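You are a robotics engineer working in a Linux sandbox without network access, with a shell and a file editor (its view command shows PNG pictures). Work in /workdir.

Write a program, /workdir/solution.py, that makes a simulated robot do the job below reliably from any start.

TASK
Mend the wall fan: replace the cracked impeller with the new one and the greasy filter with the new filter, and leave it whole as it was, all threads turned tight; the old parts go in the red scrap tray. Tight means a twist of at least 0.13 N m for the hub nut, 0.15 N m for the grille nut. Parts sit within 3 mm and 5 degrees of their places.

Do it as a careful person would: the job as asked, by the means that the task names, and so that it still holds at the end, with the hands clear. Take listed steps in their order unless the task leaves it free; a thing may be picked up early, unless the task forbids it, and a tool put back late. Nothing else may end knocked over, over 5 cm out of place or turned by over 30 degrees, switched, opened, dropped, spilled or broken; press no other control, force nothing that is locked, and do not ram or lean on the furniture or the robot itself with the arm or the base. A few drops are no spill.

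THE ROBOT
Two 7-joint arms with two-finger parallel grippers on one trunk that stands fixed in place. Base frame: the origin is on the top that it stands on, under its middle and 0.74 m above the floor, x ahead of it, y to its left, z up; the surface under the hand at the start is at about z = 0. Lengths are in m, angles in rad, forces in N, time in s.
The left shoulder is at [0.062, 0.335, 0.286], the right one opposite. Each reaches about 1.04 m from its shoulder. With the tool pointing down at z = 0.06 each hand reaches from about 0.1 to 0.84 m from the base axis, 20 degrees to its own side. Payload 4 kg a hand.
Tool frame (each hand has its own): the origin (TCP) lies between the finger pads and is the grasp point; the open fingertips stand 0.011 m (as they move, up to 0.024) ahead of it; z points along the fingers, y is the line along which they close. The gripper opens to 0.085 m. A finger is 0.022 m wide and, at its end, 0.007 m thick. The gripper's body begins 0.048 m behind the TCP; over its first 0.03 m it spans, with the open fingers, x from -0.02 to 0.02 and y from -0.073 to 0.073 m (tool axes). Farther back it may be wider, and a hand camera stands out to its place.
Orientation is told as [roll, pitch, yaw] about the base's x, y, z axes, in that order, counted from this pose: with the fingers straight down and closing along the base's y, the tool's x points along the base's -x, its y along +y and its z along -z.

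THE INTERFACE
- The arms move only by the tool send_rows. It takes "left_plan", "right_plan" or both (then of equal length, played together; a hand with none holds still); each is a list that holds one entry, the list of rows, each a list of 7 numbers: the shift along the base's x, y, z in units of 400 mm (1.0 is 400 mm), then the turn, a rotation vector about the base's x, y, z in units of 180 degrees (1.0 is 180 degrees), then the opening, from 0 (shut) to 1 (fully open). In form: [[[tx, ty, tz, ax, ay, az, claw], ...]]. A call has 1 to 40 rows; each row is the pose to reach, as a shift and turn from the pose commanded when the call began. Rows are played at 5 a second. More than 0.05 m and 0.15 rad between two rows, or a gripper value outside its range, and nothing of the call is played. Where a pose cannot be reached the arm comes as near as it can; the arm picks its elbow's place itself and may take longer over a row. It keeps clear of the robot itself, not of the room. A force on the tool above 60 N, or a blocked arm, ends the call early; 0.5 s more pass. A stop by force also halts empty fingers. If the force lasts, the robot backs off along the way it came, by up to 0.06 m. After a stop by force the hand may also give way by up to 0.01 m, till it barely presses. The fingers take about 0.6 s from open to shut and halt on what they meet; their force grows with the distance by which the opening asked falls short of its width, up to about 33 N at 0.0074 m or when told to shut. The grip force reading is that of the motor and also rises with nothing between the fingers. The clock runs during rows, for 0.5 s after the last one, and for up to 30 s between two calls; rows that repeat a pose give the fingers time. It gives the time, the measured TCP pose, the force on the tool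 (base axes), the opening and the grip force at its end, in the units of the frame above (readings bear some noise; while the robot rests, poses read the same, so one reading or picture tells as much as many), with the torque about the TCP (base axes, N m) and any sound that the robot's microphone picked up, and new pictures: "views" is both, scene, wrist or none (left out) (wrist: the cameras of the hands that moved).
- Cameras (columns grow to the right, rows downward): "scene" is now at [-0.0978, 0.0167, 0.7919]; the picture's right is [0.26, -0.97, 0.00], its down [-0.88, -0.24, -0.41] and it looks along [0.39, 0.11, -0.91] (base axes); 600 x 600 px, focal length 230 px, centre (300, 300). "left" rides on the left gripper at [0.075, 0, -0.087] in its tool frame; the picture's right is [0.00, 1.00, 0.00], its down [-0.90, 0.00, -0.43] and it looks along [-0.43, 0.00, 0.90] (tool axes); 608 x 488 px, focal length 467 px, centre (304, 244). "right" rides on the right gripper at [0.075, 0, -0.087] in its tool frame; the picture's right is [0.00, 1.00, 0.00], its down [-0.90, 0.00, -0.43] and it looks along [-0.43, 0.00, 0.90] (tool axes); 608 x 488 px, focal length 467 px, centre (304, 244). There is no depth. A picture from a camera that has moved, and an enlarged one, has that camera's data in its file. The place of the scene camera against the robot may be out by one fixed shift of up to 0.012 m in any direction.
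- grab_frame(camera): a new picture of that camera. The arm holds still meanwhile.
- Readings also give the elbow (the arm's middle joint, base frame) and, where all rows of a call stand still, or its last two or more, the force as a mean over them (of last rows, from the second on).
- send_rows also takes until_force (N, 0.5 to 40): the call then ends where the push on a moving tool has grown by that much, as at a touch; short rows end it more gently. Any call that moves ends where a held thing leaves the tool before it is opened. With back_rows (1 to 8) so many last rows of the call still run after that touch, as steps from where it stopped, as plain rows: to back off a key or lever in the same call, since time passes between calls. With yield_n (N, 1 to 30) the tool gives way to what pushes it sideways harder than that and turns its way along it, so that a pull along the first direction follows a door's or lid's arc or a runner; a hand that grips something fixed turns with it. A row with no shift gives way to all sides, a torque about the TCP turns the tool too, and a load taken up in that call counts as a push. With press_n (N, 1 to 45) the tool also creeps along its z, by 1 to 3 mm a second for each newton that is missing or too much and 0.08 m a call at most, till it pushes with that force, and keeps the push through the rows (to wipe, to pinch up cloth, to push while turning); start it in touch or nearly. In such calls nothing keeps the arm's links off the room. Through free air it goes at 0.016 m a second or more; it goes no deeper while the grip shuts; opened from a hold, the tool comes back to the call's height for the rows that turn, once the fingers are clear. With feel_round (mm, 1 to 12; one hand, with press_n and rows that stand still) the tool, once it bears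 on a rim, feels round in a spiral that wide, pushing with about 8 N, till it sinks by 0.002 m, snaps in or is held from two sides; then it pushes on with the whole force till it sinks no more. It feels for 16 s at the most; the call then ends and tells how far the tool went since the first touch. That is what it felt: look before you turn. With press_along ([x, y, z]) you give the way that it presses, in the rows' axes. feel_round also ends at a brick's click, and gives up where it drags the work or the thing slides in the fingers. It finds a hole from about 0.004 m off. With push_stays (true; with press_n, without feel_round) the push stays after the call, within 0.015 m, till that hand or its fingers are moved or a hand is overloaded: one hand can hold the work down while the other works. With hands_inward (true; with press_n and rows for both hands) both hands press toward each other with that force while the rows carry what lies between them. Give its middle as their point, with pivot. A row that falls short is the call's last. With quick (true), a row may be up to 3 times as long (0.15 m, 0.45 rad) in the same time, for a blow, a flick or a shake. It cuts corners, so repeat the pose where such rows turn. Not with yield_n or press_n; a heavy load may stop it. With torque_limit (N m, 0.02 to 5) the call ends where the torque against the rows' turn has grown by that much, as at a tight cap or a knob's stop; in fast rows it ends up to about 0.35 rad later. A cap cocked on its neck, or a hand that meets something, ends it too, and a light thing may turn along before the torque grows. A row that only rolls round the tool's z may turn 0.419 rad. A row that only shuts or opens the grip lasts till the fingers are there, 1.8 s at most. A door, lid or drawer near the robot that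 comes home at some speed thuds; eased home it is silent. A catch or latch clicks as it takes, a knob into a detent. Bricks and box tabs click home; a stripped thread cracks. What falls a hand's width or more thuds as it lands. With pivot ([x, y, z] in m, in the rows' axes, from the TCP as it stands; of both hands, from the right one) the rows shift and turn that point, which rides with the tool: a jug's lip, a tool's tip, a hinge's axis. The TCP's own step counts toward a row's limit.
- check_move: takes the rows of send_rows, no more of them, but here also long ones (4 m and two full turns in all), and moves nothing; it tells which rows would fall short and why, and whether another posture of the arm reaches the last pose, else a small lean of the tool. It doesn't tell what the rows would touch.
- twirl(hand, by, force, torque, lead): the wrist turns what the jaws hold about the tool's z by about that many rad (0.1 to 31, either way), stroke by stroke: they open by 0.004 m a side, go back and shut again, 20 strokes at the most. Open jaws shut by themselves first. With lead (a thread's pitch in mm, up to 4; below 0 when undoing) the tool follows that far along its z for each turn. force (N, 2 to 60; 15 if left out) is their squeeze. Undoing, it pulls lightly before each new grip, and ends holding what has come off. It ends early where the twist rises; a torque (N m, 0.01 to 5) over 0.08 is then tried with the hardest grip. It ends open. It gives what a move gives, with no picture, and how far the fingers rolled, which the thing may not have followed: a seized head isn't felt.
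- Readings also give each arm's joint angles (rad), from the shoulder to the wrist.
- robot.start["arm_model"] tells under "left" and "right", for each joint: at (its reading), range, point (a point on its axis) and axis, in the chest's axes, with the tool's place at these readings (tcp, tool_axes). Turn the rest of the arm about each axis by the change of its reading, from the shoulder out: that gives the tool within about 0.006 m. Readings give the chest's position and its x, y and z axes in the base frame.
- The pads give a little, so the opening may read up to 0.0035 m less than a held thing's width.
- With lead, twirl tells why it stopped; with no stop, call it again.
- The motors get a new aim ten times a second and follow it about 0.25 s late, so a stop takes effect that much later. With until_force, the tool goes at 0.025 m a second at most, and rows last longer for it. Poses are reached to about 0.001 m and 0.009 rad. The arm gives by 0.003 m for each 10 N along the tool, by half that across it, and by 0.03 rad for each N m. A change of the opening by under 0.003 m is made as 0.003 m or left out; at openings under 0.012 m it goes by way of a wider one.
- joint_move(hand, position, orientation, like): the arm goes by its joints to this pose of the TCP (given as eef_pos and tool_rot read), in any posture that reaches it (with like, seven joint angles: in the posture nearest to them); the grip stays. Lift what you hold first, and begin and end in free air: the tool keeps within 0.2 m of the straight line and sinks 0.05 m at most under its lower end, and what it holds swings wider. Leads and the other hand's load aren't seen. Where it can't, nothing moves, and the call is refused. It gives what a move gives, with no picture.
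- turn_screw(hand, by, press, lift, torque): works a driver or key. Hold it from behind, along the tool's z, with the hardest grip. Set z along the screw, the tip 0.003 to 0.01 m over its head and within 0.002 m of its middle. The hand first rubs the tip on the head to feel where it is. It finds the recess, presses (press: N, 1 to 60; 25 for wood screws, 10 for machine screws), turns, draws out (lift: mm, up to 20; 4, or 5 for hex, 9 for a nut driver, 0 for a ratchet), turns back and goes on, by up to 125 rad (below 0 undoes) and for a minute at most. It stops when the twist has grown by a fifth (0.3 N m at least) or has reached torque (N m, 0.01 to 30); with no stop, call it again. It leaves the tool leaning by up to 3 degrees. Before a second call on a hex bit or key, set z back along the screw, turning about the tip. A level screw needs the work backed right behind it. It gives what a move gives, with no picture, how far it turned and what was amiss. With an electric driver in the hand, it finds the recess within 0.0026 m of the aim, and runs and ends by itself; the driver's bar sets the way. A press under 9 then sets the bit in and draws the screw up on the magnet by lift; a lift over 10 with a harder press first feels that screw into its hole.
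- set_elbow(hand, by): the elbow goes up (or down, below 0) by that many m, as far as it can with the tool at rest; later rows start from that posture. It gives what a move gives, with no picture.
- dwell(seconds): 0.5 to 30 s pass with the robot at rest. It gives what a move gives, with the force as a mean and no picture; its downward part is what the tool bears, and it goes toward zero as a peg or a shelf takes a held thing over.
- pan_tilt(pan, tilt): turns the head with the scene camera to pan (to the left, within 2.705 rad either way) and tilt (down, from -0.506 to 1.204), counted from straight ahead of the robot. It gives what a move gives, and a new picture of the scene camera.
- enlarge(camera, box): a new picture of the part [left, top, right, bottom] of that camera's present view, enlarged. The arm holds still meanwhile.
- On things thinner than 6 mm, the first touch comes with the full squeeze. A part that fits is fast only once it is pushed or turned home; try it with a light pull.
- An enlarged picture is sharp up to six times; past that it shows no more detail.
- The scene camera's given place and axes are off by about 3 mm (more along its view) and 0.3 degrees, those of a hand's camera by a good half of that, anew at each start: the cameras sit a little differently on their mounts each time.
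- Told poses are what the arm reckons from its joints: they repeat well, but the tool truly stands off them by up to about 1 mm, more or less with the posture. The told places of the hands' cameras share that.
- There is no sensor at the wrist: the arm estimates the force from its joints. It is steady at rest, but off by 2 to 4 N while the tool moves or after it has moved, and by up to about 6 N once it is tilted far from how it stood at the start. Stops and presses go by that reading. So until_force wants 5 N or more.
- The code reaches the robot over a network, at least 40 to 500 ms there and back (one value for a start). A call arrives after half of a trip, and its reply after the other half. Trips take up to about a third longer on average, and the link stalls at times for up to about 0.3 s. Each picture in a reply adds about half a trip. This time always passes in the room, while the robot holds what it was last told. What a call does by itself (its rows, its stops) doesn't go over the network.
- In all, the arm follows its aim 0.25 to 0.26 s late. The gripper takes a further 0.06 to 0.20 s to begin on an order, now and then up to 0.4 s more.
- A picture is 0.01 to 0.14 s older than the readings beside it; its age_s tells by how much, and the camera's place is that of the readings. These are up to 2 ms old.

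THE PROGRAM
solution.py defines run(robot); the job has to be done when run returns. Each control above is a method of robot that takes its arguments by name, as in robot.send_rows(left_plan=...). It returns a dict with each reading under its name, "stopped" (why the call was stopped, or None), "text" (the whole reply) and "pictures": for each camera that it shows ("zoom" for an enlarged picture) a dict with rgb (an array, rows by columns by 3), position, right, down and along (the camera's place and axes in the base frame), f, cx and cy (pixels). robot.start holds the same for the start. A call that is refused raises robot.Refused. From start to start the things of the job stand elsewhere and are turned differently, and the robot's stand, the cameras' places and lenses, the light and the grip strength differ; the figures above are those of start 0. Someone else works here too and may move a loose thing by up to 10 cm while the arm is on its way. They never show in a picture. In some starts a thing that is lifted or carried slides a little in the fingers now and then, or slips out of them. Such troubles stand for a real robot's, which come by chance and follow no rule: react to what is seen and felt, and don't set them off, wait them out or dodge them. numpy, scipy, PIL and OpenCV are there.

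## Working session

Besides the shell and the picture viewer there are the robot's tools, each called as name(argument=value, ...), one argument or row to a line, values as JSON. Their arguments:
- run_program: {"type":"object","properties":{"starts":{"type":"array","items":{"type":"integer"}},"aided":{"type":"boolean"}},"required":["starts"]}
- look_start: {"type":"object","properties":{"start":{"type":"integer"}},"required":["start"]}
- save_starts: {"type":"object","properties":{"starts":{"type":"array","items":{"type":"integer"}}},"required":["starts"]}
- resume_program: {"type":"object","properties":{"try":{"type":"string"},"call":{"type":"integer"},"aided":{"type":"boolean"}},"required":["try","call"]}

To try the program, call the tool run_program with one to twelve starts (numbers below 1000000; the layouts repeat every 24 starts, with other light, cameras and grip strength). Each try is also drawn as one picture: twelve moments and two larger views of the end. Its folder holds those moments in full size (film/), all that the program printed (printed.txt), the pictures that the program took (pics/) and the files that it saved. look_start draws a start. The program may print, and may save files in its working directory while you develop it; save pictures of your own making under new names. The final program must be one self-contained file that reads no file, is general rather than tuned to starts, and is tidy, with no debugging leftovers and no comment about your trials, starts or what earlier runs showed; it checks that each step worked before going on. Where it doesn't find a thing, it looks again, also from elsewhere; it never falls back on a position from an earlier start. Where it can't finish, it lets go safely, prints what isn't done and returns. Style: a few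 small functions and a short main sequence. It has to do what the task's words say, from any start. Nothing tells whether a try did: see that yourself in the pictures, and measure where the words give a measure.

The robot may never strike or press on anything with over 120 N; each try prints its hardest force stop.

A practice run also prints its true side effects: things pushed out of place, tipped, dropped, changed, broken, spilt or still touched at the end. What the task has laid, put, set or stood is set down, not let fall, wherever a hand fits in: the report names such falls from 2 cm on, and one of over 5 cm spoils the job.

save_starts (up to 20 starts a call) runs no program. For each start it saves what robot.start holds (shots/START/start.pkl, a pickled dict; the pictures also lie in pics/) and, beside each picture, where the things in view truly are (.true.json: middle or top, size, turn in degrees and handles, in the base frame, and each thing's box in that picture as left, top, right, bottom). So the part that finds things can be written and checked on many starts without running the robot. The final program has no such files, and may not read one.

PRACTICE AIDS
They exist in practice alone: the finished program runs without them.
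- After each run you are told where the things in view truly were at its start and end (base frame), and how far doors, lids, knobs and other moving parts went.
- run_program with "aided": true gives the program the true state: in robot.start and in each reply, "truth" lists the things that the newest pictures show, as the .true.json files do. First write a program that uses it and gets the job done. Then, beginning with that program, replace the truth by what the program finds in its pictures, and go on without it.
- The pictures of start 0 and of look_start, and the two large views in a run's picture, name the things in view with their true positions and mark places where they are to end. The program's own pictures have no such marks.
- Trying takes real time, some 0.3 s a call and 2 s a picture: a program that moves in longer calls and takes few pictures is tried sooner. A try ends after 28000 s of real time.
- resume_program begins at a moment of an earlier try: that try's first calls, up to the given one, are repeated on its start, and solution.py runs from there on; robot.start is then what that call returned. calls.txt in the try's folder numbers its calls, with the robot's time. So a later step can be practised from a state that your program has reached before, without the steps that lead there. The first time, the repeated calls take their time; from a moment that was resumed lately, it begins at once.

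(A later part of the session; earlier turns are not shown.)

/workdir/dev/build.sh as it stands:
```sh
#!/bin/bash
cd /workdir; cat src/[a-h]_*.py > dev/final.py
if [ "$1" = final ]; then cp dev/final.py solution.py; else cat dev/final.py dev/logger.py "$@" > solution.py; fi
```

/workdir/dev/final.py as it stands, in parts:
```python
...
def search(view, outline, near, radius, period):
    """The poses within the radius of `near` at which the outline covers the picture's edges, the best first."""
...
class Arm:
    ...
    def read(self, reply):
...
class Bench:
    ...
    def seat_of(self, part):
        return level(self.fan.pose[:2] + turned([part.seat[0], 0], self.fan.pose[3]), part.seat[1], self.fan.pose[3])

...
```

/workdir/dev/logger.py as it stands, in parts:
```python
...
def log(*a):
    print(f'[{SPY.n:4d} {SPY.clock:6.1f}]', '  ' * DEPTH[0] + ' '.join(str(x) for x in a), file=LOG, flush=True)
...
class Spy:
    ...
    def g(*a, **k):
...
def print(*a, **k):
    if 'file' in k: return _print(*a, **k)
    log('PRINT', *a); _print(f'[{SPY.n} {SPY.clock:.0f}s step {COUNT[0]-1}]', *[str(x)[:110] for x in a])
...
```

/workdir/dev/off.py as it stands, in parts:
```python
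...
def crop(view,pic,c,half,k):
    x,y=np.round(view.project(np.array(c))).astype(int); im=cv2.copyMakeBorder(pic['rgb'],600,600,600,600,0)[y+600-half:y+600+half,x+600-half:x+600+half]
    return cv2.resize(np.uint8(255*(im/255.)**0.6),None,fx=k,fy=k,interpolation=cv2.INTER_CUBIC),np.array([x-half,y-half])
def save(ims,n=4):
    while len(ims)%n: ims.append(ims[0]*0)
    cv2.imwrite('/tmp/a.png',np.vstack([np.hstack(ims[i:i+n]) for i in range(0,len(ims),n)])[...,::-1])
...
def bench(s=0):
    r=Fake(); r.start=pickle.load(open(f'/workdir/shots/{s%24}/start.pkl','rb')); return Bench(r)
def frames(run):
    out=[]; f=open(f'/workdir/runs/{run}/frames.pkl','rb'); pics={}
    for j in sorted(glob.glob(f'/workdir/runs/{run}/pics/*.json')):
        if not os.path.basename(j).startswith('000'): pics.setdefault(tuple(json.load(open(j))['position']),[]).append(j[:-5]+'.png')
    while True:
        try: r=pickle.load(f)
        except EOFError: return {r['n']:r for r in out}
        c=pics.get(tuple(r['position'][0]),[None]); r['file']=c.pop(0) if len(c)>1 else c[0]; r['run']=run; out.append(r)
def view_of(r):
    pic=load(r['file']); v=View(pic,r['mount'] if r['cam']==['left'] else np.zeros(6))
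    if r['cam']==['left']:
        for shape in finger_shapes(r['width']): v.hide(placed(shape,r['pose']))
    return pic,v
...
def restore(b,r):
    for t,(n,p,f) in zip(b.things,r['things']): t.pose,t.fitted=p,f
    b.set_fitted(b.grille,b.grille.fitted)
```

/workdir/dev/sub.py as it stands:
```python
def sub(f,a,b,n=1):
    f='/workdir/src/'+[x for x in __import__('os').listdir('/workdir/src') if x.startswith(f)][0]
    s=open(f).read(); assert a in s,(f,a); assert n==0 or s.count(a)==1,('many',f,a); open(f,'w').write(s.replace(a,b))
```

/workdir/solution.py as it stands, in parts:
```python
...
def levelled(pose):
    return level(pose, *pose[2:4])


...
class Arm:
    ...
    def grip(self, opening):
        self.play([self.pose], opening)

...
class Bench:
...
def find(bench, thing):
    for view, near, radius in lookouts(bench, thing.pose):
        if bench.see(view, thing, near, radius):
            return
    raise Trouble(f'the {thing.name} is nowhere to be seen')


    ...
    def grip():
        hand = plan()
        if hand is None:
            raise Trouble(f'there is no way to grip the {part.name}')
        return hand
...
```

```bash
cd /workdir && cat > /tmp/s.py <<'EOF'
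import glob,re,collections
C=collections.Counter()
for f in sorted(glob.glob('runs/0[3-6]*/log.txt')):
    cur=None
    for l in open(f):
        m=re.search(r'> lower_into_seat +(.*)',l)
        if m: cur=[m[1].strip(),[]]
        elif cur and '< lower goal' in l: cur[1].append(float(re.search(r'height (\S+)',l)[1]))
        elif cur and re.search(r'> (start_thread|release|let_go)',l):
            C[cur[0],len(cur[1])]+=1
            if len(cur[1])>1: print(f,cur)
            cur=None
print(sorted(C.items()))
import os
n=collections.Counter()
for f in sorted(glob.glob('runs/06[67]*/calls.txt')):
    s=''.join({'send_rows':'.','grab_frame':'G','joint_move':'j','twirl':'T'}.get(l.split()[-1],'') for l in open(f) if l[0].isdigit())
    for m in re.finditer(r'G((?:\.{3,5}G)*)\.{5}T',s.replace('j','')): n[len(re.findall(r'\.{4,5}G',m[1]))]+=1
print(n)
EOF
python3 /tmp/s.py; cat > /tmp/s.py <<'EOF'
exec(open('/workdir/dev/off.py').read())
F=frames('069_start75'); ims=[]
for n in (545,563,575,597):
    r=F[n]; pic,v=view_of(r); b=bench(3); restore(b,r); c=b.seat_of(b.nuts[0])[:3]+[0,0,0.005]
    im,o=crop(v,pic,c,95,2); ims.append(im); print(n,r['held'][1][:3],c)
save(ims)
EOF
python3 /tmp/s.py
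```

```text
runs/031_start17/log.txt ['new filter', [6.1, 1.1]]
runs/031_start17/log.txt ['grille nut', [3.0, -0.5]]
runs/031_start19/log.txt ['grille nut', [2.9, 2.2, 3.3, 2.5, -1.6]]
runs/031_start23/log.txt ['grille nut', [2.4, -1.5]]
runs/031_start7/log.txt ['grille nut', [2.4, 2.0]]
runs/033_start25/log.txt ['grille nut', [3.0, -1.1]]
runs/033_start31/log.txt ['grille nut', [3.4, -0.8]]
runs/033_start42/log.txt ['grille nut', [2.3, -0.8]]
runs/037_start14/log.txt ['grille nut', [2.7, 2.5, 2.2, 4.2, 3.9, -1.1]]
runs/052_start13/log.txt ['hub nut', [2.2, 0.5]]
runs/052_start3/log.txt ['grille nut', [3.3, 3.4, 3.7, 0.1]]
runs/054_start13/log.txt ['grille nut', [2.7, -0.8]]
runs/055_start12/log.txt ['grille', [29.7, 0.2]]
runs/060_start72/log.txt ['grille', [3.0, 0.0]]
runs/060_start74/log.txt ['grille nut', [2.6, 2.6, -1.3]]
runs/060_start75/log.txt ['grille nut', [1.6, -1.4]]
runs/060_start77/log.txt ['grille nut', [2.7, -0.7]]
runs/060_start80/log.txt ['hub nut', [2.4, 0.3]]
runs/060_start80/log.txt ['grille nut', [1.6, 1.6, 2.4, 3.3, 2.3, -1.7]]
runs/069_start75/log.txt ['grille nut', [5.2, 4.4, 4.4, 4.5, 3.9, 4.8]]
runs/069_start75/log.txt ['grille nut', [4.1, 0.7]]
[(('grille', 0), 14), (('grille', 1), 43), (('grille', 2), 2), (('grille nut', 0), 21), (('grille nut', 1), 78), (('grille nut', 2), 10), (('grille nut', 3), 1), (('grille nut', 4), 1), (('grille nut', 5), 1), (('grille nut', 6), 3), (('hub nut', 0), 9), (('hub nut', 1), 43), (('hub nut', 2), 2), (('new filter', 0), 11), (('new filter', 1), 44), (('new filter', 2), 1), (('new impeller', 0), 5), (('new impeller', 1), 47)]
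Counter({0: 44, 1: 23, 2: 3, 4: 1, 3: 1})
545 [ 0.2253 -0.0797  0.1389] [ 0.2251 -0.0794  0.104 ]
563 [ 0.2245 -0.0793  0.1408] [ 0.2252 -0.0796  0.104 ]
575 [ 0.2244 -0.079   0.1399] [ 0.2246 -0.0794  0.104 ]
597 [ 0.2245 -0.0787  0.1407] [ 0.2246 -0.0795  0.104 ]
```

View /tmp/a.png

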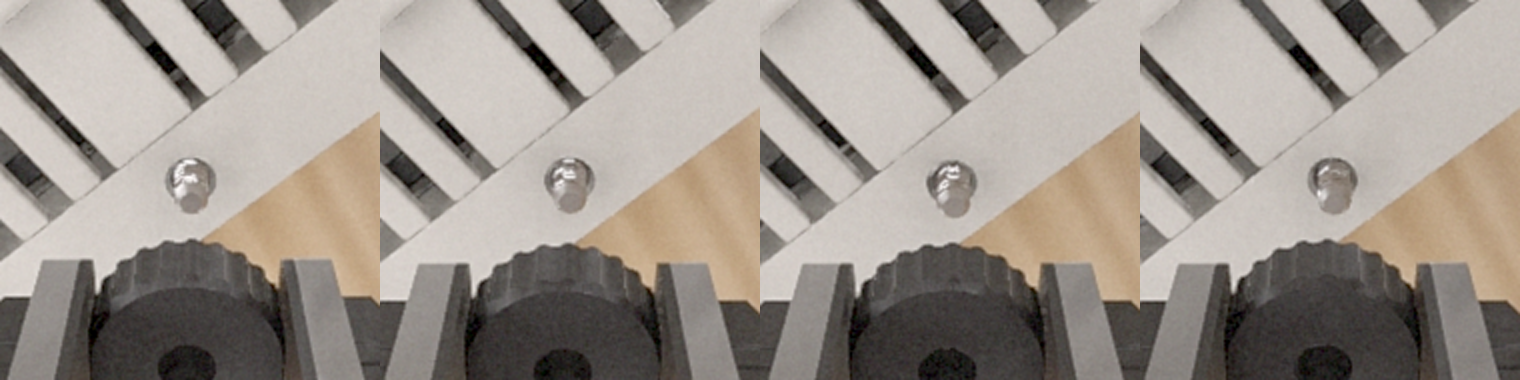

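```bash
cd /workdir && python3 - <<'EOF'
import sys; sys.path.insert(0,'dev')
from sub import sub
sub('g','''    bench.home, start = levelled(fan.pose) if bench.home is None else bench.home, arm.pose
    arm.grip(0)
''','''    bench.home = fan.pose * (1, 1, 0, 1, 0, 0) if bench.home is None else bench.home
    start = arm.pose
    arm.grip(0)
''')
EOF
dev/build.sh final; diff keep/v5.py solution.py; cp solution.py keep/v6.py; mkdir -p keep/src6; cp src/*.py keep/src6/
(OMP_NUM_THREADS=1 timeout 500 python3 dev/mock.py $(seq 0 2 22) > /tmp/o0 2>&1 &) ; OMP_NUM_THREADS=1 timeout 500 python3 dev/mock.py $(seq 1 2 23) > /tmp/o1 2>&1; sleep 20; cat /tmp/o0 /tmp/o1 | grep -c mended; grep -h "Trouble\|Error\|UNREACH\|Not done" /tmp/o0 /tmp/o1 | head
```

```text
793c793
< def work_places(bench):
---
> def work_places(bench, turns=np.arange(-6, 7) * PI / 12):
796c796
<     poses = np.vstack([fan.pose * (1, 1, 0, 1, 0, 0), table_grid(bench, 0.015, fan.pose[3] + np.arange(-6, 7) * PI / 12)])
---
>     poses = np.vstack([fan.pose * (1, 1, 0, 1, 0, 0), table_grid(bench, 0.015, fan.pose[3] + turns)])
873a874,889
> def plan_slide(bench, part):
>     """The shortest clear shift of the fan that leaves room to grip a part which lies beside it, or None."""
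>     fan, start = bench.fan, bench.fan.pose
>     others = np.vstack([placed(thing.footprint(), thing.pose)[:, :2] for thing in bench.obstacles(fan)])
>     for shift in [level(place - start) for place in work_places(bench, np.zeros(1)) if apart(place, start) < 0.25]:
>         room = fan.distance(others - np.linspace(0, shift[:2], 12)[:, None])
>         if (room > np.minimum(room[0], 0.01) - 0.001).all() and fan.distance(part.pose - shift) > fan.distance(part.pose) + 0.03:
>             fan.pose = start + shift
>             cost = min(hand_for(bench, part, level(part.pose, 0, part.pose[3]), lean, across)[1]
>                        for lean, across in product(LEANS[:7], [0] if part.radius else np.arange(4) * PI / 2))
>             fan.pose = start
>             if cost < np.inf:
>                 return shift
>     return None
> 
> 
1028a1045,1063
> def slide_fan_from(bench, part):
>     """Draw the fan along the table, by the topmost part in it, if that frees a part which lies too close beside it."""
>     arm, fan = bench.arm, bench.fan
>     top = max((one for one in bench.things if one.fitted and not one.pitch), key=lambda one: one.seat[1], default=None)
>     shift = plan_slide(bench, part) if top and 0 < fan.distance(part.pose) < 0.1 else None
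>     if shift is None:
>         return
>     approach(bench, top, lambda: plan_grip(bench, top, [top.pose], [0]))
>     bench.home = fan.pose * (1, 1, 0, 1, 0, 0) if bench.home is None else bench.home
>     start = arm.pose
>     arm.grip(0)
>     arm.follow([start + shift], 0.005, until_force=20)
>     bench.set_pose(fan, fan.pose + level(arm.pose - start))
>     arm.grip(top.width + 0.014)
>     arm.follow([arm.pose + UP * HOVER], 0.02)
>     find(bench, fan)
>     find(bench, part)
> 
> 
1034a1070,1071
>         if plan() is None:
>             slide_fan_from(bench, part)
1248,1254c1285,1296
<     """Look whether a part lies in its place in the fan."""
<     view = bench.look()
<     bench.see(view, bench.fan, bench.fan.pose, 0.02)
<     seat = bench.seat_of(part)
<     pose = bench.spot(view, part, seat, 0.008, LOOSE * (0.05, 0.05, 1, 1, 1, 1) if part.pitch else LOOSE)
<     within = 0.0018 if part.pitch else 0.0028
<     return pose is not None and gap(pose, seat) < within and abs(pose[4:]).max() < 0.05
---
>     """Look, if need be from a second side, whether a part lies in its place in the fan."""
>     arm, within = bench.arm, 0.0018 if part.pitch else 0.0028
>     for turn in (0, -1.5 * np.sign(arm.polar(arm.pose)[3] + PI)):
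>         if turn:
>             arm.follow([arm.pose + YAW * turn])
>         view = bench.look()
>         bench.see(view, bench.fan, bench.fan.pose, 0.02)
>         seat = bench.seat_of(part)
>         pose = bench.spot(view, part, seat, 0.008, LOOSE * (0.05, 0.05, 1, 1, 1, 1) if part.pitch else LOOSE)
>         if pose is not None and gap(pose, seat) < within and abs(pose[4:]).max() < 0.05:
>             return True
>     return False
24
```

run_program(
  starts=[120,121,122,123,124,125,126,127,128,129,130,131],
)

```text
start 120: the program ran to its end; ended at 1647 s after 473 calls; force stops 0; side effects: none; picture: runs/070_start120/film.png
truly, at the start (base frame, m): fan housing middle [0.141, 0.17, 0.055], turned -90.0 degrees; new impeller middle [0.252, -0.064, 0.012], turned -11.0 degrees; new filter middle [0.376, -0.226, 0.011], turned 70.0 degrees; fan grille middle [0.141, 0.17, 0.097], turned -90.0 degrees; grille nut middle [0.141, 0.244, 0.107], turned -90.0 degrees; grille nut middle [0.141, 0.096, 0.107], turned -90.0 degrees; greasy filter middle [0.141, 0.17, 0.083], turned -90.0 degrees; red scrap tray top [0.26, 0.44, 0.004], turned -90.0 degrees; leaflet middle [0.545, 0.185, 0.133], turned -89.0 degrees; red scrap tray middle [0.26, 0.44, 0.013], turned -90.0 degrees
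truly, at the end (base frame, m): fan housing middle [0.14, 0.171, 0.055], turned -90.0 degrees; new filter middle [0.139, 0.172, 0.083], turned 90.0 degrees; fan grille middle [0.14, 0.171, 0.097], turned -90.0 degrees; grille nut middle [0.14, 0.245, 0.107], turned 95.0 degrees; grille nut middle [0.139, 0.097, 0.107], turned 30.0 degrees; cracked impeller middle [0.261, 0.376, 0.016], turned -26.0 degrees; greasy filter middle [0.26, 0.503, 0.015], turned 0.0 degrees; red scrap tray top [0.26, 0.44, 0.004], turned -90.0 degrees
The fan is mended.

start 121: the program ran to its end; ended at 1661 s after 491 calls; force stops 0; side effects: none; picture: runs/070_start121/film.png
truly, at the start (base frame, m): fan housing middle [0.109, 0.158, 0.055], turned -93.0 degrees; new impeller middle [0.278, -0.009, 0.012], turned 96.0 degrees; new filter middle [0.218, -0.251, 0.011], turned -133.0 degrees; fan grille middle [0.109, 0.158, 0.097], turned -93.0 degrees; grille nut middle [0.112, 0.232, 0.107], turned -93.0 degrees; grille nut middle [0.106, 0.084, 0.107], turned -93.0 degrees; greasy filter middle [0.109, 0.158, 0.083], turned -93.0 degrees; red scrap tray top [0.26, 0.44, 0.004], turned -90.0 degrees; leaflet middle [0.503, 0.169, 0.133], turned -92.0 degrees; red scrap tray middle [0.26, 0.44, 0.013], turned -90.0 degrees
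truly, at the end (base frame, m): fan housing middle [0.108, 0.157, 0.055], turned -92.0 degrees; new filter middle [0.108, 0.157, 0.083], turned -92.0 degrees; fan grille middle [0.109, 0.156, 0.097], turned -93.0 degrees; grille nut middle [0.111, 0.231, 0.107], turned 34.0 degrees; grille nut middle [0.106, 0.083, 0.107], turned 125.0 degrees; cracked impeller middle [0.26, 0.375, 0.016], turned -45.0 degrees; greasy filter middle [0.259, 0.504, 0.015], turned -90.0 degrees; red scrap tray top [0.26, 0.44, 0.004], turned -90.0 degrees
Trouble: there is nothing between the fingers
The fan is mended.

start 122: the program ran to its end; ended at 1903 s after 547 calls; force stops 0; side effects: none; picture: runs/070_start122/film.png
truly, at the start (base frame, m): fan housing middle [0.287, 0.478, 0.055], turned -126.0 degrees; new impeller middle [0.374, 0.281, 0.012], turned -76.0 degrees; new filter middle [0.248, 0.046, 0.011], turned -160.0 degrees; fan grille middle [0.287, 0.478, 0.097], turned -126.0 degrees; grille nut middle [0.331, 0.538, 0.107], turned -126.0 degrees; grille nut middle [0.244, 0.418, 0.107], turned -126.0 degrees; greasy filter middle [0.287, 0.478, 0.083], turned -126.0 degrees; red scrap tray top [0.566, 0.481, 0.004], turned -135.0 degrees; leaflet middle [0.6, 0.217, 0.133], turned -135.0 degrees; red scrap tray middle [0.566, 0.481, 0.013], turned -135.0 degrees
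truly, at the end (base frame, m): fan housing middle [0.288, 0.477, 0.055], turned -126.0 degrees; new filter middle [0.288, 0.477, 0.083], turned -126.0 degrees; fan grille middle [0.288, 0.478, 0.097], turned -126.0 degrees; grille nut middle [0.331, 0.537, 0.107], turned 20.0 degrees; grille nut middle [0.245, 0.417, 0.107], turned 45.0 degrees; cracked impeller middle [0.604, 0.533, 0.016], turned -39.0 degrees; greasy filter middle [0.52, 0.437, 0.015], turned -45.0 degrees; red scrap tray top [0.566, 0.481, 0.004], turned -135.0 degrees
Trouble: there is nothing between the fingers
The fan is mended.

start 123: the program ran to its end; ended at 1601 s after 461 calls; force stops 0; side effects: none; picture: runs/070_start123/film.png
truly, at the start (base frame, m): fan housing middle [0.141, 0.156, 0.055], turned -96.0 degrees; new impeller middle [0.337, 0.191, 0.012], turned 75.0 degrees; new filter middle [0.254, -0.167, 0.011], turned -129.0 degrees; fan grille middle [0.141, 0.156, 0.097], turned -96.0 degrees; grille nut middle [0.148, 0.23, 0.107], turned -96.0 degrees; grille nut middle [0.133, 0.083, 0.107], turned -96.0 degrees; greasy filter middle [0.141, 0.156, 0.083], turned -96.0 degrees; red scrap tray top [0.26, 0.44, 0.004], turned -90.0 degrees; leaflet middle [0.542, 0.166, 0.133], turned -88.0 degrees; red scrap tray middle [0.26, 0.44, 0.013], turned -90.0 degrees
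truly, at the end (base frame, m): fan housing middle [0.14, 0.155, 0.055], turned -96.0 degrees; new filter middle [0.14, 0.155, 0.083], turned -96.0 degrees; fan grille middle [0.139, 0.156, 0.097], turned -96.0 degrees; grille nut middle [0.147, 0.228, 0.107], turned 24.0 degrees; grille nut middle [0.132, 0.081, 0.107], turned 114.0 degrees; cracked impeller middle [0.261, 0.376, 0.016], turned -19.0 degrees; greasy filter middle [0.261, 0.504, 0.015], turned 0.0 degrees; red scrap tray top [0.26, 0.44, 0.004], turned -90.0 degrees
The fan is mended.

start 124: the program ran to its end; ended at 1630 s after 468 calls; force stops 0; side effects: none; picture: runs/070_start124/film.png
truly, at the start (base frame, m): fan housing middle [0.132, 0.147, 0.055], turned -98.0 degrees; new impeller middle [0.223, -0.151, 0.012], turned -8.0 degrees; new filter middle [0.269, -0.321, 0.011], turned -80.0 degrees; fan grille middle [0.132, 0.147, 0.097], turned -98.0 degrees; grille nut middle [0.142, 0.22, 0.107], turned -98.0 degrees; grille nut middle [0.121, 0.074, 0.107], turned -98.0 degrees; greasy filter middle [0.132, 0.147, 0.083], turned -98.0 degrees; red scrap tray top [0.26, 0.44, 0.004], turned -90.0 degrees; leaflet middle [0.534, 0.046, 0.133], turned -94.0 degrees; red scrap tray middle [0.26, 0.44, 0.013], turned -90.0 degrees
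truly, at the end (base frame, m): fan housing middle [0.131, 0.147, 0.055], turned -99.0 degrees; new filter middle [0.131, 0.147, 0.083], turned -98.0 degrees; fan grille middle [0.13, 0.147, 0.097], turned -98.0 degrees; grille nut middle [0.142, 0.22, 0.107], turned 15.0 degrees; grille nut middle [0.12, 0.074, 0.107], turned 73.0 degrees; cracked impeller middle [0.261, 0.378, 0.016], turned -25.0 degrees; greasy filter middle [0.261, 0.505, 0.015], turned 0.0 degrees; red scrap tray top [0.26, 0.44, 0.004], turned -90.0 degrees
The fan is mended.

start 125: the program ran to its end; ended at 1747 s after 477 calls; force stops 0; side effects: none; picture: runs/070_start125/film.png
truly, at the start (base frame, m): fan housing middle [0.289, 0.338, 0.055], turned -163.0 degrees; new impeller middle [0.099, 0.145, 0.012], turned -150.0 degrees; new filter middle [0.198, -0.076, 0.011], turned -2.0 degrees; fan grille middle [0.289, 0.338, 0.097], turned -163.0 degrees; grille nut middle [0.36, 0.359, 0.107], turned -163.0 degrees; grille nut middle [0.218, 0.316, 0.107], turned -163.0 degrees; greasy filter middle [0.289, 0.338, 0.083], turned -163.0 degrees; red scrap tray top [0.566, 0.481, 0.004], turned -135.0 degrees; leaflet middle [0.534, 0.092, 0.133], turned -134.0 degrees; red scrap tray middle [0.566, 0.481, 0.013], turned -135.0 degrees
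truly, at the end (base frame, m): fan housing middle [0.289, 0.338, 0.055], turned -164.0 degrees; new filter middle [0.289, 0.339, 0.083], turned 16.0 degrees; fan grille middle [0.289, 0.338, 0.097], turned -163.0 degrees; grille nut middle [0.36, 0.359, 0.107], turned 52.0 degrees; grille nut middle [0.218, 0.317, 0.107], turned -110.0 degrees; cracked impeller middle [0.612, 0.526, 0.016], turned -22.0 degrees; greasy filter middle [0.521, 0.436, 0.015], turned -45.0 degrees; red scrap tray top [0.566, 0.481, 0.004], turned -135.0 degrees
The fan is mended.

start 126: the program ran to its end; ended at 1665 s after 485 calls; force stops 0; side effects: none; picture: runs/070_start126/film.png
truly, at the start (base frame, m): fan housing middle [0.263, 0.208, 0.055], turned -170.0 degrees; new impeller middle [-0.093, 0.104, 0.012], turned 46.0 degrees; new filter middle [0.123, -0.135, 0.011], turned 30.0 degrees; fan grille middle [0.263, 0.208, 0.097], turned -170.0 degrees; grille nut middle [0.336, 0.221, 0.107], turned -170.0 degrees; grille nut middle [0.19, 0.195, 0.107], turned -170.0 degrees; greasy filter middle [0.263, 0.208, 0.083], turned -170.0 degrees; red scrap tray top [0.495, 0.41, 0.004], turned -135.0 degrees; leaflet middle [0.468, 0.023, 0.133], turned -127.0 degrees; red scrap tray middle [0.495, 0.41, 0.013], turned -135.0 degrees
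truly, at the end (base frame, m): fan housing middle [0.263, 0.209, 0.055], turned -169.0 degrees; new filter middle [0.263, 0.211, 0.083], turned 10.0 degrees; fan grille middle [0.263, 0.209, 0.097], turned -170.0 degrees; grille nut middle [0.335, 0.223, 0.107], turned -45.0 degrees; grille nut middle [0.19, 0.196, 0.107], turned -34.0 degrees; cracked impeller middle [0.541, 0.454, 0.016], turned -58.0 degrees; greasy filter middle [0.449, 0.362, 0.015], turned -45.0 degrees; red scrap tray top [0.495, 0.41, 0.004], turned -135.0 degrees
The fan is mended.

start 127: the program ran to its end; ended at 1637 s after 487 calls; force stops 0; side effects: none; picture: runs/070_start127/film.png
truly, at the start (base frame, m): fan housing middle [0.304, 0.225, 0.055], turned -142.0 degrees; new impeller middle [0.081, 0.121, 0.012], turned 62.0 degrees; new filter middle [0.101, -0.13, 0.011], turned 150.0 degrees; fan grille middle [0.304, 0.225, 0.097], turned -142.0 degrees; grille nut middle [0.363, 0.271, 0.107], turned -142.0 degrees; grille nut middle [0.246, 0.18, 0.107], turned -142.0 degrees; greasy filter middle [0.304, 0.225, 0.083], turned -142.0 degrees; red scrap tray top [0.495, 0.41, 0.004], turned -135.0 degrees; leaflet middle [0.508, 0.092, 0.133], turned -142.0 degrees; red scrap tray middle [0.495, 0.41, 0.013], turned -135.0 degrees
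truly, at the end (base frame, m): fan housing middle [0.299, 0.216, 0.055], turned -142.0 degrees; new filter middle [0.3, 0.216, 0.083], turned -142.0 degrees; fan grille middle [0.299, 0.216, 0.097], turned -142.0 degrees; grille nut middle [0.357, 0.261, 0.107], turned -10.0 degrees; grille nut middle [0.24, 0.17, 0.107], turned -31.0 degrees; cracked impeller middle [0.54, 0.454, 0.016], turned -83.0 degrees; greasy filter middle [0.451, 0.364, 0.015], turned -45.0 degrees; red scrap tray top [0.495, 0.41, 0.004], turned -135.0 degrees
The fan is mended.

start 128: the program ran to its end; ended at 1683 s after 487 calls; force stops 0; side effects: none; picture: runs/070_start128/film.png
truly, at the start (base frame, m): fan housing middle [0.272, 0.275, 0.055], turned -65.0 degrees; new impeller middle [0.129, 0.068, 0.012], turned -99.0 degrees; new filter middle [0.114, -0.093, 0.011], turned 178.0 degrees; fan grille middle [0.272, 0.275, 0.097], turned -65.0 degrees; grille nut middle [0.24, 0.342, 0.107], turned -65.0 degrees; grille nut middle [0.304, 0.208, 0.107], turned -65.0 degrees; greasy filter middle [0.272, 0.275, 0.083], turned -65.0 degrees; leaflet middle [0.512, 0.252, 0.133], turned -87.0 degrees; red scrap tray middle [0.26, 0.54, 0.013], turned -90.0 degrees
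truly, at the end (base frame, m): fan housing middle [0.272, 0.273, 0.055], turned -65.0 degrees; new filter middle [0.272, 0.272, 0.083], turned -64.0 degrees; fan grille middle [0.271, 0.273, 0.097], turned -64.0 degrees; grille nut middle [0.24, 0.34, 0.107], turned 129.0 degrees; grille nut middle [0.304, 0.206, 0.107], turned 57.0 degrees; cracked impeller middle [0.271, 0.477, 0.016], turned 36.0 degrees; greasy filter middle [0.26, 0.604, 0.015], turned 0.0 degrees; red scrap tray top [0.26, 0.54, 0.004], turned -90.0 degrees
The fan is mended.

start 129: the program ran to its end; ended at 1690 s after 460 calls; force stops 0; side effects: none; picture: runs/070_start129/film.png
truly, at the start (base frame, m): fan housing middle [0.268, 0.265, 0.055], turned -71.0 degrees; new impeller middle [0.231, 0.034, 0.012], turned -16.0 degrees; new filter middle [0.191, -0.143, 0.011], turned 36.0 degrees; fan grille middle [0.268, 0.265, 0.097], turned -71.0 degrees; grille nut middle [0.245, 0.335, 0.107], turned -71.0 degrees; grille nut middle [0.292, 0.195, 0.107], turned -71.0 degrees; greasy filter middle [0.268, 0.265, 0.083], turned -71.0 degrees; red scrap tray top [0.26, 0.54, 0.004], turned -90.0 degrees; leaflet middle [0.525, 0.21, 0.133], turned -81.0 degrees; red scrap tray middle [0.26, 0.54, 0.013], turned -90.0 degrees
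truly, at the end (base frame, m): fan housing middle [0.267, 0.266, 0.055], turned -71.0 degrees; new filter middle [0.267, 0.267, 0.083], turned 109.0 degrees; fan grille middle [0.268, 0.266, 0.097], turned -71.0 degrees; grille nut middle [0.243, 0.336, 0.107], turned 45.0 degrees; grille nut middle [0.292, 0.196, 0.107], turned 74.0 degrees; cracked impeller middle [0.261, 0.603, 0.016], turned 0.0 degrees; greasy filter middle [0.259, 0.475, 0.015], turned 0.0 degrees; red scrap tray top [0.26, 0.54, 0.004], turned -90.0 degrees
The fan is mended.

start 130: the program ran to its end; ended at 1868 s after 623 calls; force stops 0; side effects: none; picture: runs/070_start130/film.png
truly, at the start (base frame, m): fan housing middle [0.292, 0.315, 0.055], turned -114.0 degrees; new impeller middle [0.148, 0.183, 0.012], turned 158.0 degrees; new filter middle [0.174, -0.132, 0.011], turned 174.0 degrees; fan grille middle [0.292, 0.315, 0.097], turned -114.0 degrees; grille nut middle [0.322, 0.382, 0.107], turned -114.0 degrees; grille nut middle [0.263, 0.247, 0.107], turned -114.0 degrees; greasy filter middle [0.292, 0.315, 0.083], turned -114.0 degrees; red scrap tray top [0.566, 0.481, 0.004], turned -135.0 degrees; leaflet middle [0.563, 0.189, 0.133], turned -135.0 degrees; red scrap tray middle [0.566, 0.481, 0.013], turned -135.0 degrees
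truly, at the end (base frame, m): fan housing middle [0.293, 0.317, 0.055], turned -114.0 degrees; new filter middle [0.293, 0.317, 0.083], turned -114.0 degrees; fan grille middle [0.293, 0.316, 0.097], turned -114.0 degrees; grille nut middle [0.323, 0.384, 0.107], turned 3.0 degrees; grille nut middle [0.263, 0.249, 0.107], turned 24.0 degrees; cracked impeller middle [0.613, 0.525, 0.016], turned -34.0 degrees; greasy filter middle [0.521, 0.435, 0.015], turned -45.0 degrees; red scrap tray top [0.566, 0.481, 0.004], turned -135.0 degrees
Trouble: there is nothing between the fingers
Trouble: the hub nut does not go into its place
The fan is mended.

start 131: the program ran to its end; ended at 1663 s after 516 calls; force stops 0; side effects: none; picture: runs/070_start131/film.png
truly, at the start (base frame, m): fan housing middle [0.318, 0.285, 0.055], turned -82.0 degrees; new impeller middle [0.094, 0.193, 0.012], turned -38.0 degrees; new filter middle [0.213, -0.13, 0.011], turned -143.0 degrees; fan grille middle [0.318, 0.285, 0.097], turned -82.0 degrees; grille nut middle [0.307, 0.358, 0.107], turned -82.0 degrees; grille nut middle [0.328, 0.211, 0.107], turned -82.0 degrees; greasy filter middle [0.318, 0.285, 0.083], turned -82.0 degrees; red scrap tray top [0.566, 0.481, 0.004], turned -135.0 degrees; leaflet middle [0.521, 0.08, 0.133], turned -145.0 degrees; red scrap tray middle [0.566, 0.481, 0.013], turned -135.0 degrees
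truly, at the end (base frame, m): fan housing middle [0.309, 0.277, 0.055], turned -85.0 degrees; new filter middle [0.31, 0.276, 0.083], turned -85.0 degrees; fan grille middle [0.309, 0.277, 0.097], turned -85.0 degrees; grille nut middle [0.303, 0.35, 0.107], turned 95.0 degrees; grille nut middle [0.316, 0.203, 0.107], turned 43.0 degrees; cracked impeller middle [0.613, 0.525, 0.016], turned -52.0 degrees; greasy filter middle [0.522, 0.435, 0.015], turned -45.0 degrees; red scrap tray top [0.566, 0.481, 0.004], turned -135.0 degrees
Trouble: the grille nut does not go into its place
The fan is mended.
```

```bash
cd /workdir && cat > /tmp/s.py <<'EOF'
import glob,re,cv2,numpy as np
ims=[]
for s in range(120,132):
    d=f'/workdir/runs/070_start{s}'
    calls=[l.split()[-1] for l in open(d+'/calls.txt') if l[0].isdigit()]
    t=''.join({'send_rows':'.','grab_frame':'G','joint_move':'j','twirl':'T','pan_tilt':'G'}.get(c,'?') for c in calls)
    pics=[p for p in sorted(glob.glob(d+'/pics/*.png')) if '/000' not in p]; assert len(pics)==t.count('G'),(s,len(pics),t.count('G'))
    groups=list(re.finditer(r'T(\.T)+',t)); print(s,[g[0].count('T') for g in groups])
    k=t[:groups[3].end()].count('G'); im=cv2.resize(cv2.imread(pics[k]),None,fx=.6,fy=.6,interpolation=cv2.INTER_AREA); cv2.putText(im,str(s),(8,26),0,.8,(0,0,255),2); ims.append(im)
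    if s in (121,122,130,131): print(re.sub(r'T(\.T)+','[T]',t.replace('j','')))
cv2.imwrite('/tmp/m.png',np.vstack([np.hstack(ims[i:i+4]) for i in (0,4,8)]))
EOF
python3 /tmp/s.py
```

```text
120 [11, 11, 11, 11, 11, 11]
121 [11, 11, 11, 11, 11, 11]
....GG....G.G...G.G..G....G..G.G.G.G.G...G.[T].G...G....G.G...G.[T].G...G....G.G...G.G....G....G.G.G...G.G......G.G.G...G.G...G....G.G.G...G.[T].G...G....G...G.G...G.G...G....G.G..G...G.G...G....G.G...G.G....G.....[T].G..G.G...G..G.G...G.G...G....G.G.G...G.G...G....G.G.G...G.G...G.....G.....[T].G.G...G.G..G.....[T].G.G.G...G.G..G....G....
122 [11, 11, 11, 11, 11, 11]
....GG..G.G...G.G..G....G.G.G.G.G.G...G.[T].G...G....G..G...G.[T].G....G.....G...G...G.G...G....G.G.G...G.G...G....G.G.G...G.[T].G.......G.G..G.G.G.G...G..G....G...G....G.G....G....G....G..G....G......G..G.G...G.G...G....G.G.G...G.G..G....G...G...G.G...G.....[T].G..G..G...G.G...G....G.G.G...G.G...G....G..G...G.G...G.....[T].G..G...G.G...G.....[T].G.G.G...G.G..G....G..
123 [11, 11, 11, 11, 11, 11]
124 [11, 11, 11, 11, 11, 11]
125 [11, 11, 11, 11, 11, 11]
126 [11, 11, 11, 11, 11, 11]
127 [11, 11, 11, 11, 11, 11]
128 [11, 11, 11, 11, 11, 11]
129 [11, 11, 11, 11, 11, 11]
130 [11, 11, 11, 11, 11, 11]
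....GG..G.G...G.G..G....G.G.G.G.G.G...G.[T].G...G....G..G...G.[T].G....G....G.G...G.G...G....G.G.G...G.G...G....G.G.G...G.[T].G...G....G.G...G.G..G....G...G.G...G.G...G....G.G..G...G..G.G...G.G....G....G.G...G.G..G....G..G...G.G...G.....G.....G.....G.....G.....G.....G....G.G....G...G....G..G....G......G..G....G......G.G...G.G...G.....G.....[T].G..G..G...G.G...G.....G....G.G.G...G.G...G....G.G...G.G..G.....[T].G.G...G.G...G.....[T].G.G.G...G.G..G....G..
131 [11, 11, 11, 11, 11, 11]
....GG..G.G.G.G.G.G...G.[T].G....G....G.G...G.[T].G...G....G..G...G.G...G....G.G.G...G.G..G....G.G.G...G.[T].G...G....G..G.G...G.G...G....G.G..G.G...G.G...G....G.G...G.G..G....G..G...G.G....G.....[T].G..G.G...G.G..G....G.G.G...G.G...G.....G....G.G...G.G....G.....G.....[T].G.G...G.G...G.....G.....G.....G.....G.....G.....G....G.G...G.G..G.....[T].G...
```

View /tmp/m.png

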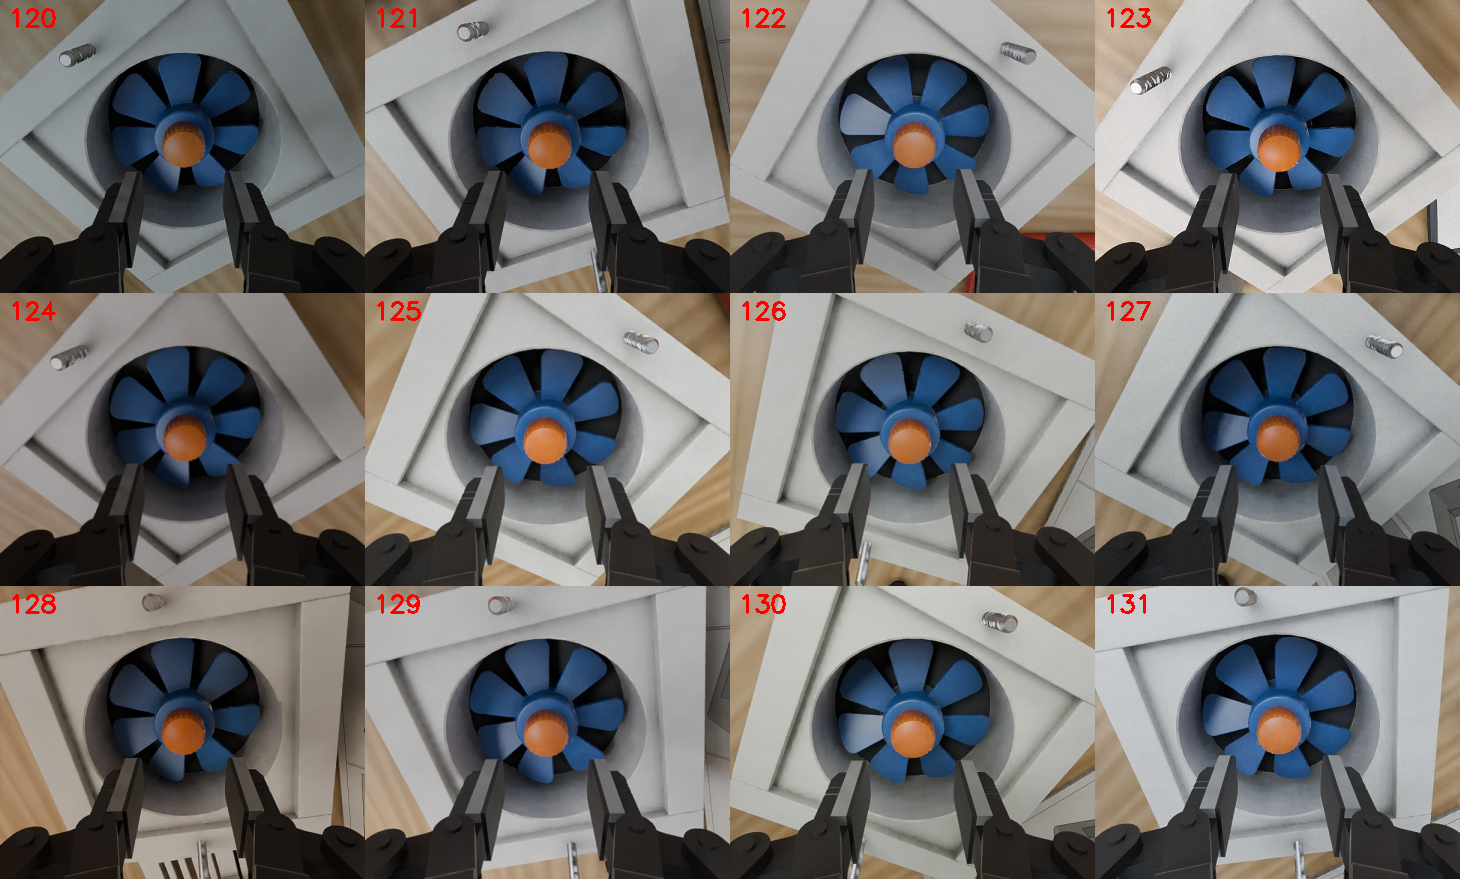

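```bash
cd /workdir && cat > /tmp/s.py <<'EOF'
import glob,re,cv2,numpy as np
rows=[]
for s,key,offs in ((121,'G......G',(0,1,2,3)),(122,'G.......G',(0,1,4,5)),(130,'G..G...G..G.G...G.G....G....G',(2,3,4,5)),(130,'G.....G.....G.....G.....G',(-2,0,7,8)),(131,'G.....G.....G.....G.....G',(0,3,6,10))):
    d=f'/workdir/runs/070_start{s}'
    calls=[l.split()[-1] for l in open(d+'/calls.txt') if l[0].isdigit()]
    t=''.join({'send_rows':'.','grab_frame':'G','joint_move':'','twirl':'T','pan_tilt':'G'}.get(c,'?') for c in calls)
    pics=[p for p in sorted(glob.glob(d+'/pics/*.png')) if '/000' not in p]
    i=t.find(key); i=t.find('G...G..G.G...G.G....G....G') if i<0 else i; k=t[:i].count('G'); row=[]
    for o in offs:
        im=cv2.resize(cv2.imread(pics[k+o]),None,fx=.52,fy=.52,interpolation=cv2.INTER_AREA); cv2.putText(im,f'{s} {k+o}',(8,22),0,.6,(0,0,255),2); row.append(im)
    rows.append(np.hstack(row))
cv2.imwrite('/tmp/m.png',np.vstack(rows))
EOF
python3 /tmp/s.py; md5sum solution.py keep/v6.py runs/070_start131/solution.py
```

```text
bc08b30f3b15be6755b5a9d18d04b71c  solution.py
bc08b30f3b15be6755b5a9d18d04b71c  keep/v6.py
bc08b30f3b15be6755b5a9d18d04b71c  runs/070_start131/solution.py
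```

View /tmp/m.png

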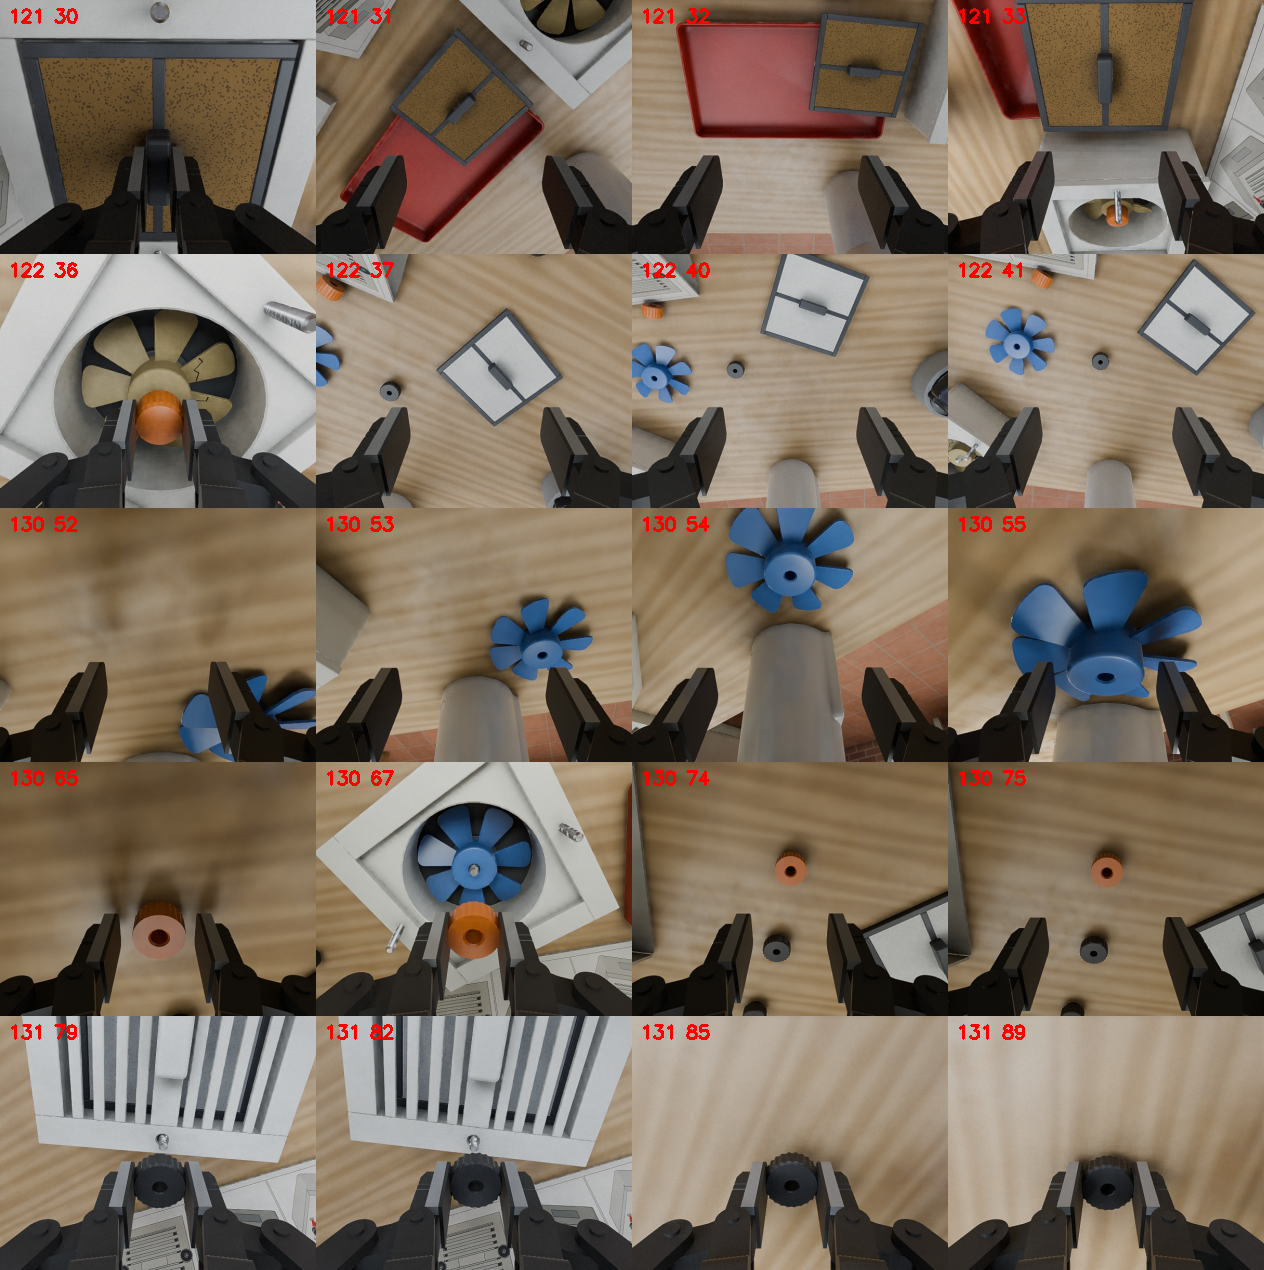

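```bash
cd /workdir && python3 - <<'EOF'
import glob,cv2,numpy as np
pics=[p for p in sorted(glob.glob('/workdir/runs/070_start130/pics/*.png')) if '/000' not in p]; ims=[]
for k in list(range(36,41))+list(range(46,52))+[56,57,58,59,60,61,62,63,64]:
    im=cv2.resize(cv2.imread(pics[k]),None,fx=.48,fy=.48,interpolation=cv2.INTER_AREA); cv2.putText(im,str(k),(8,22),0,.6,(0,0,255),2); ims.append(im)
cv2.imwrite('/tmp/m.png',np.vstack([np.hstack(ims[i:i+5]) for i in range(0,20,5)]))
EOF
```

```text
(no output)
```

View /tmp/m.png

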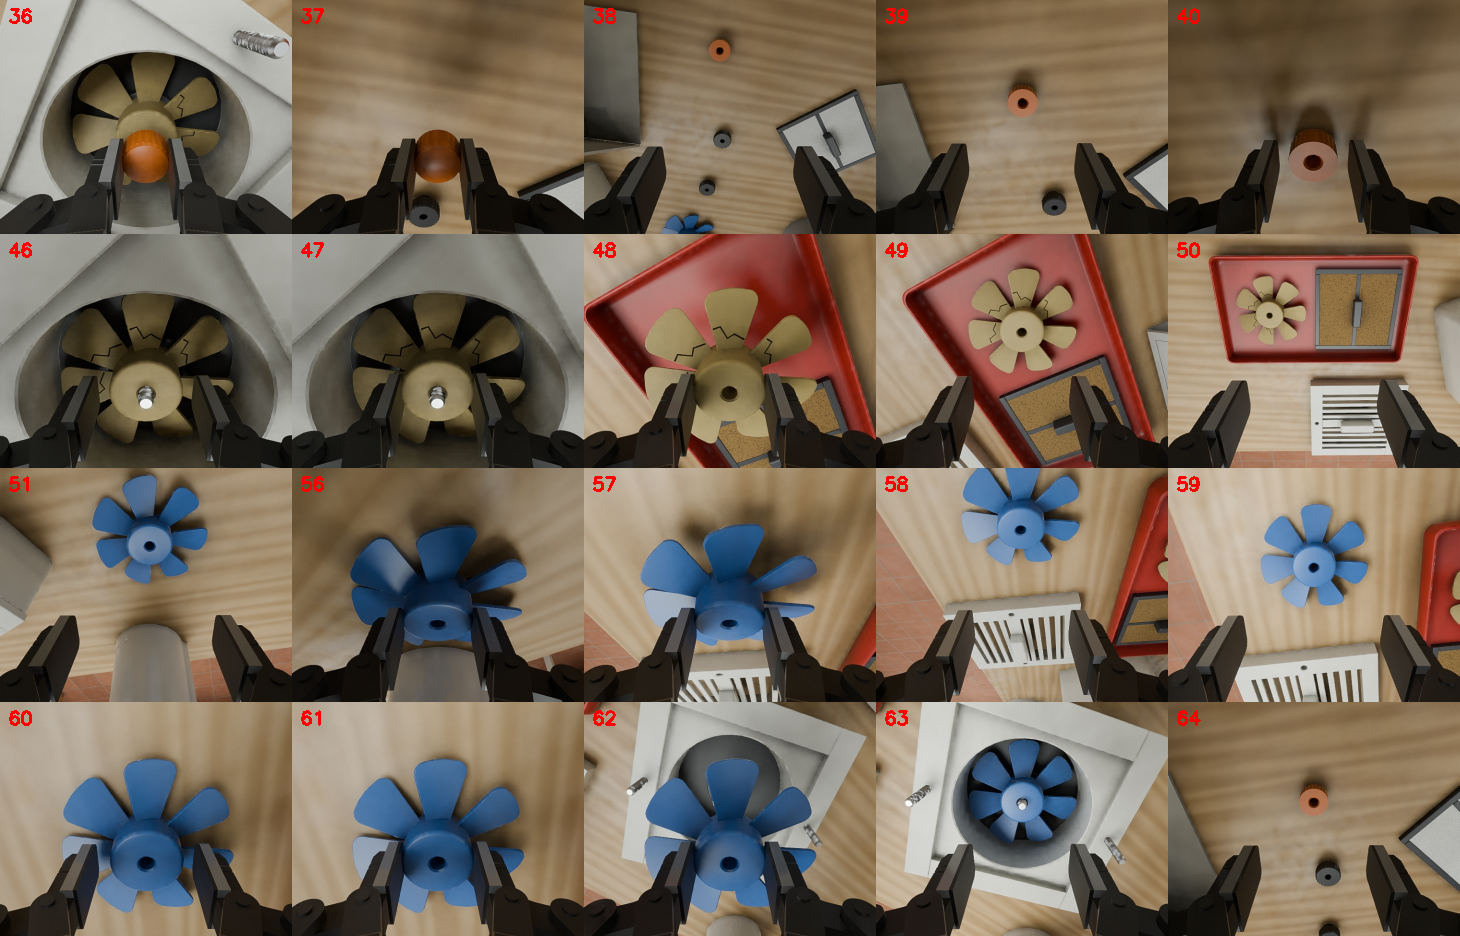

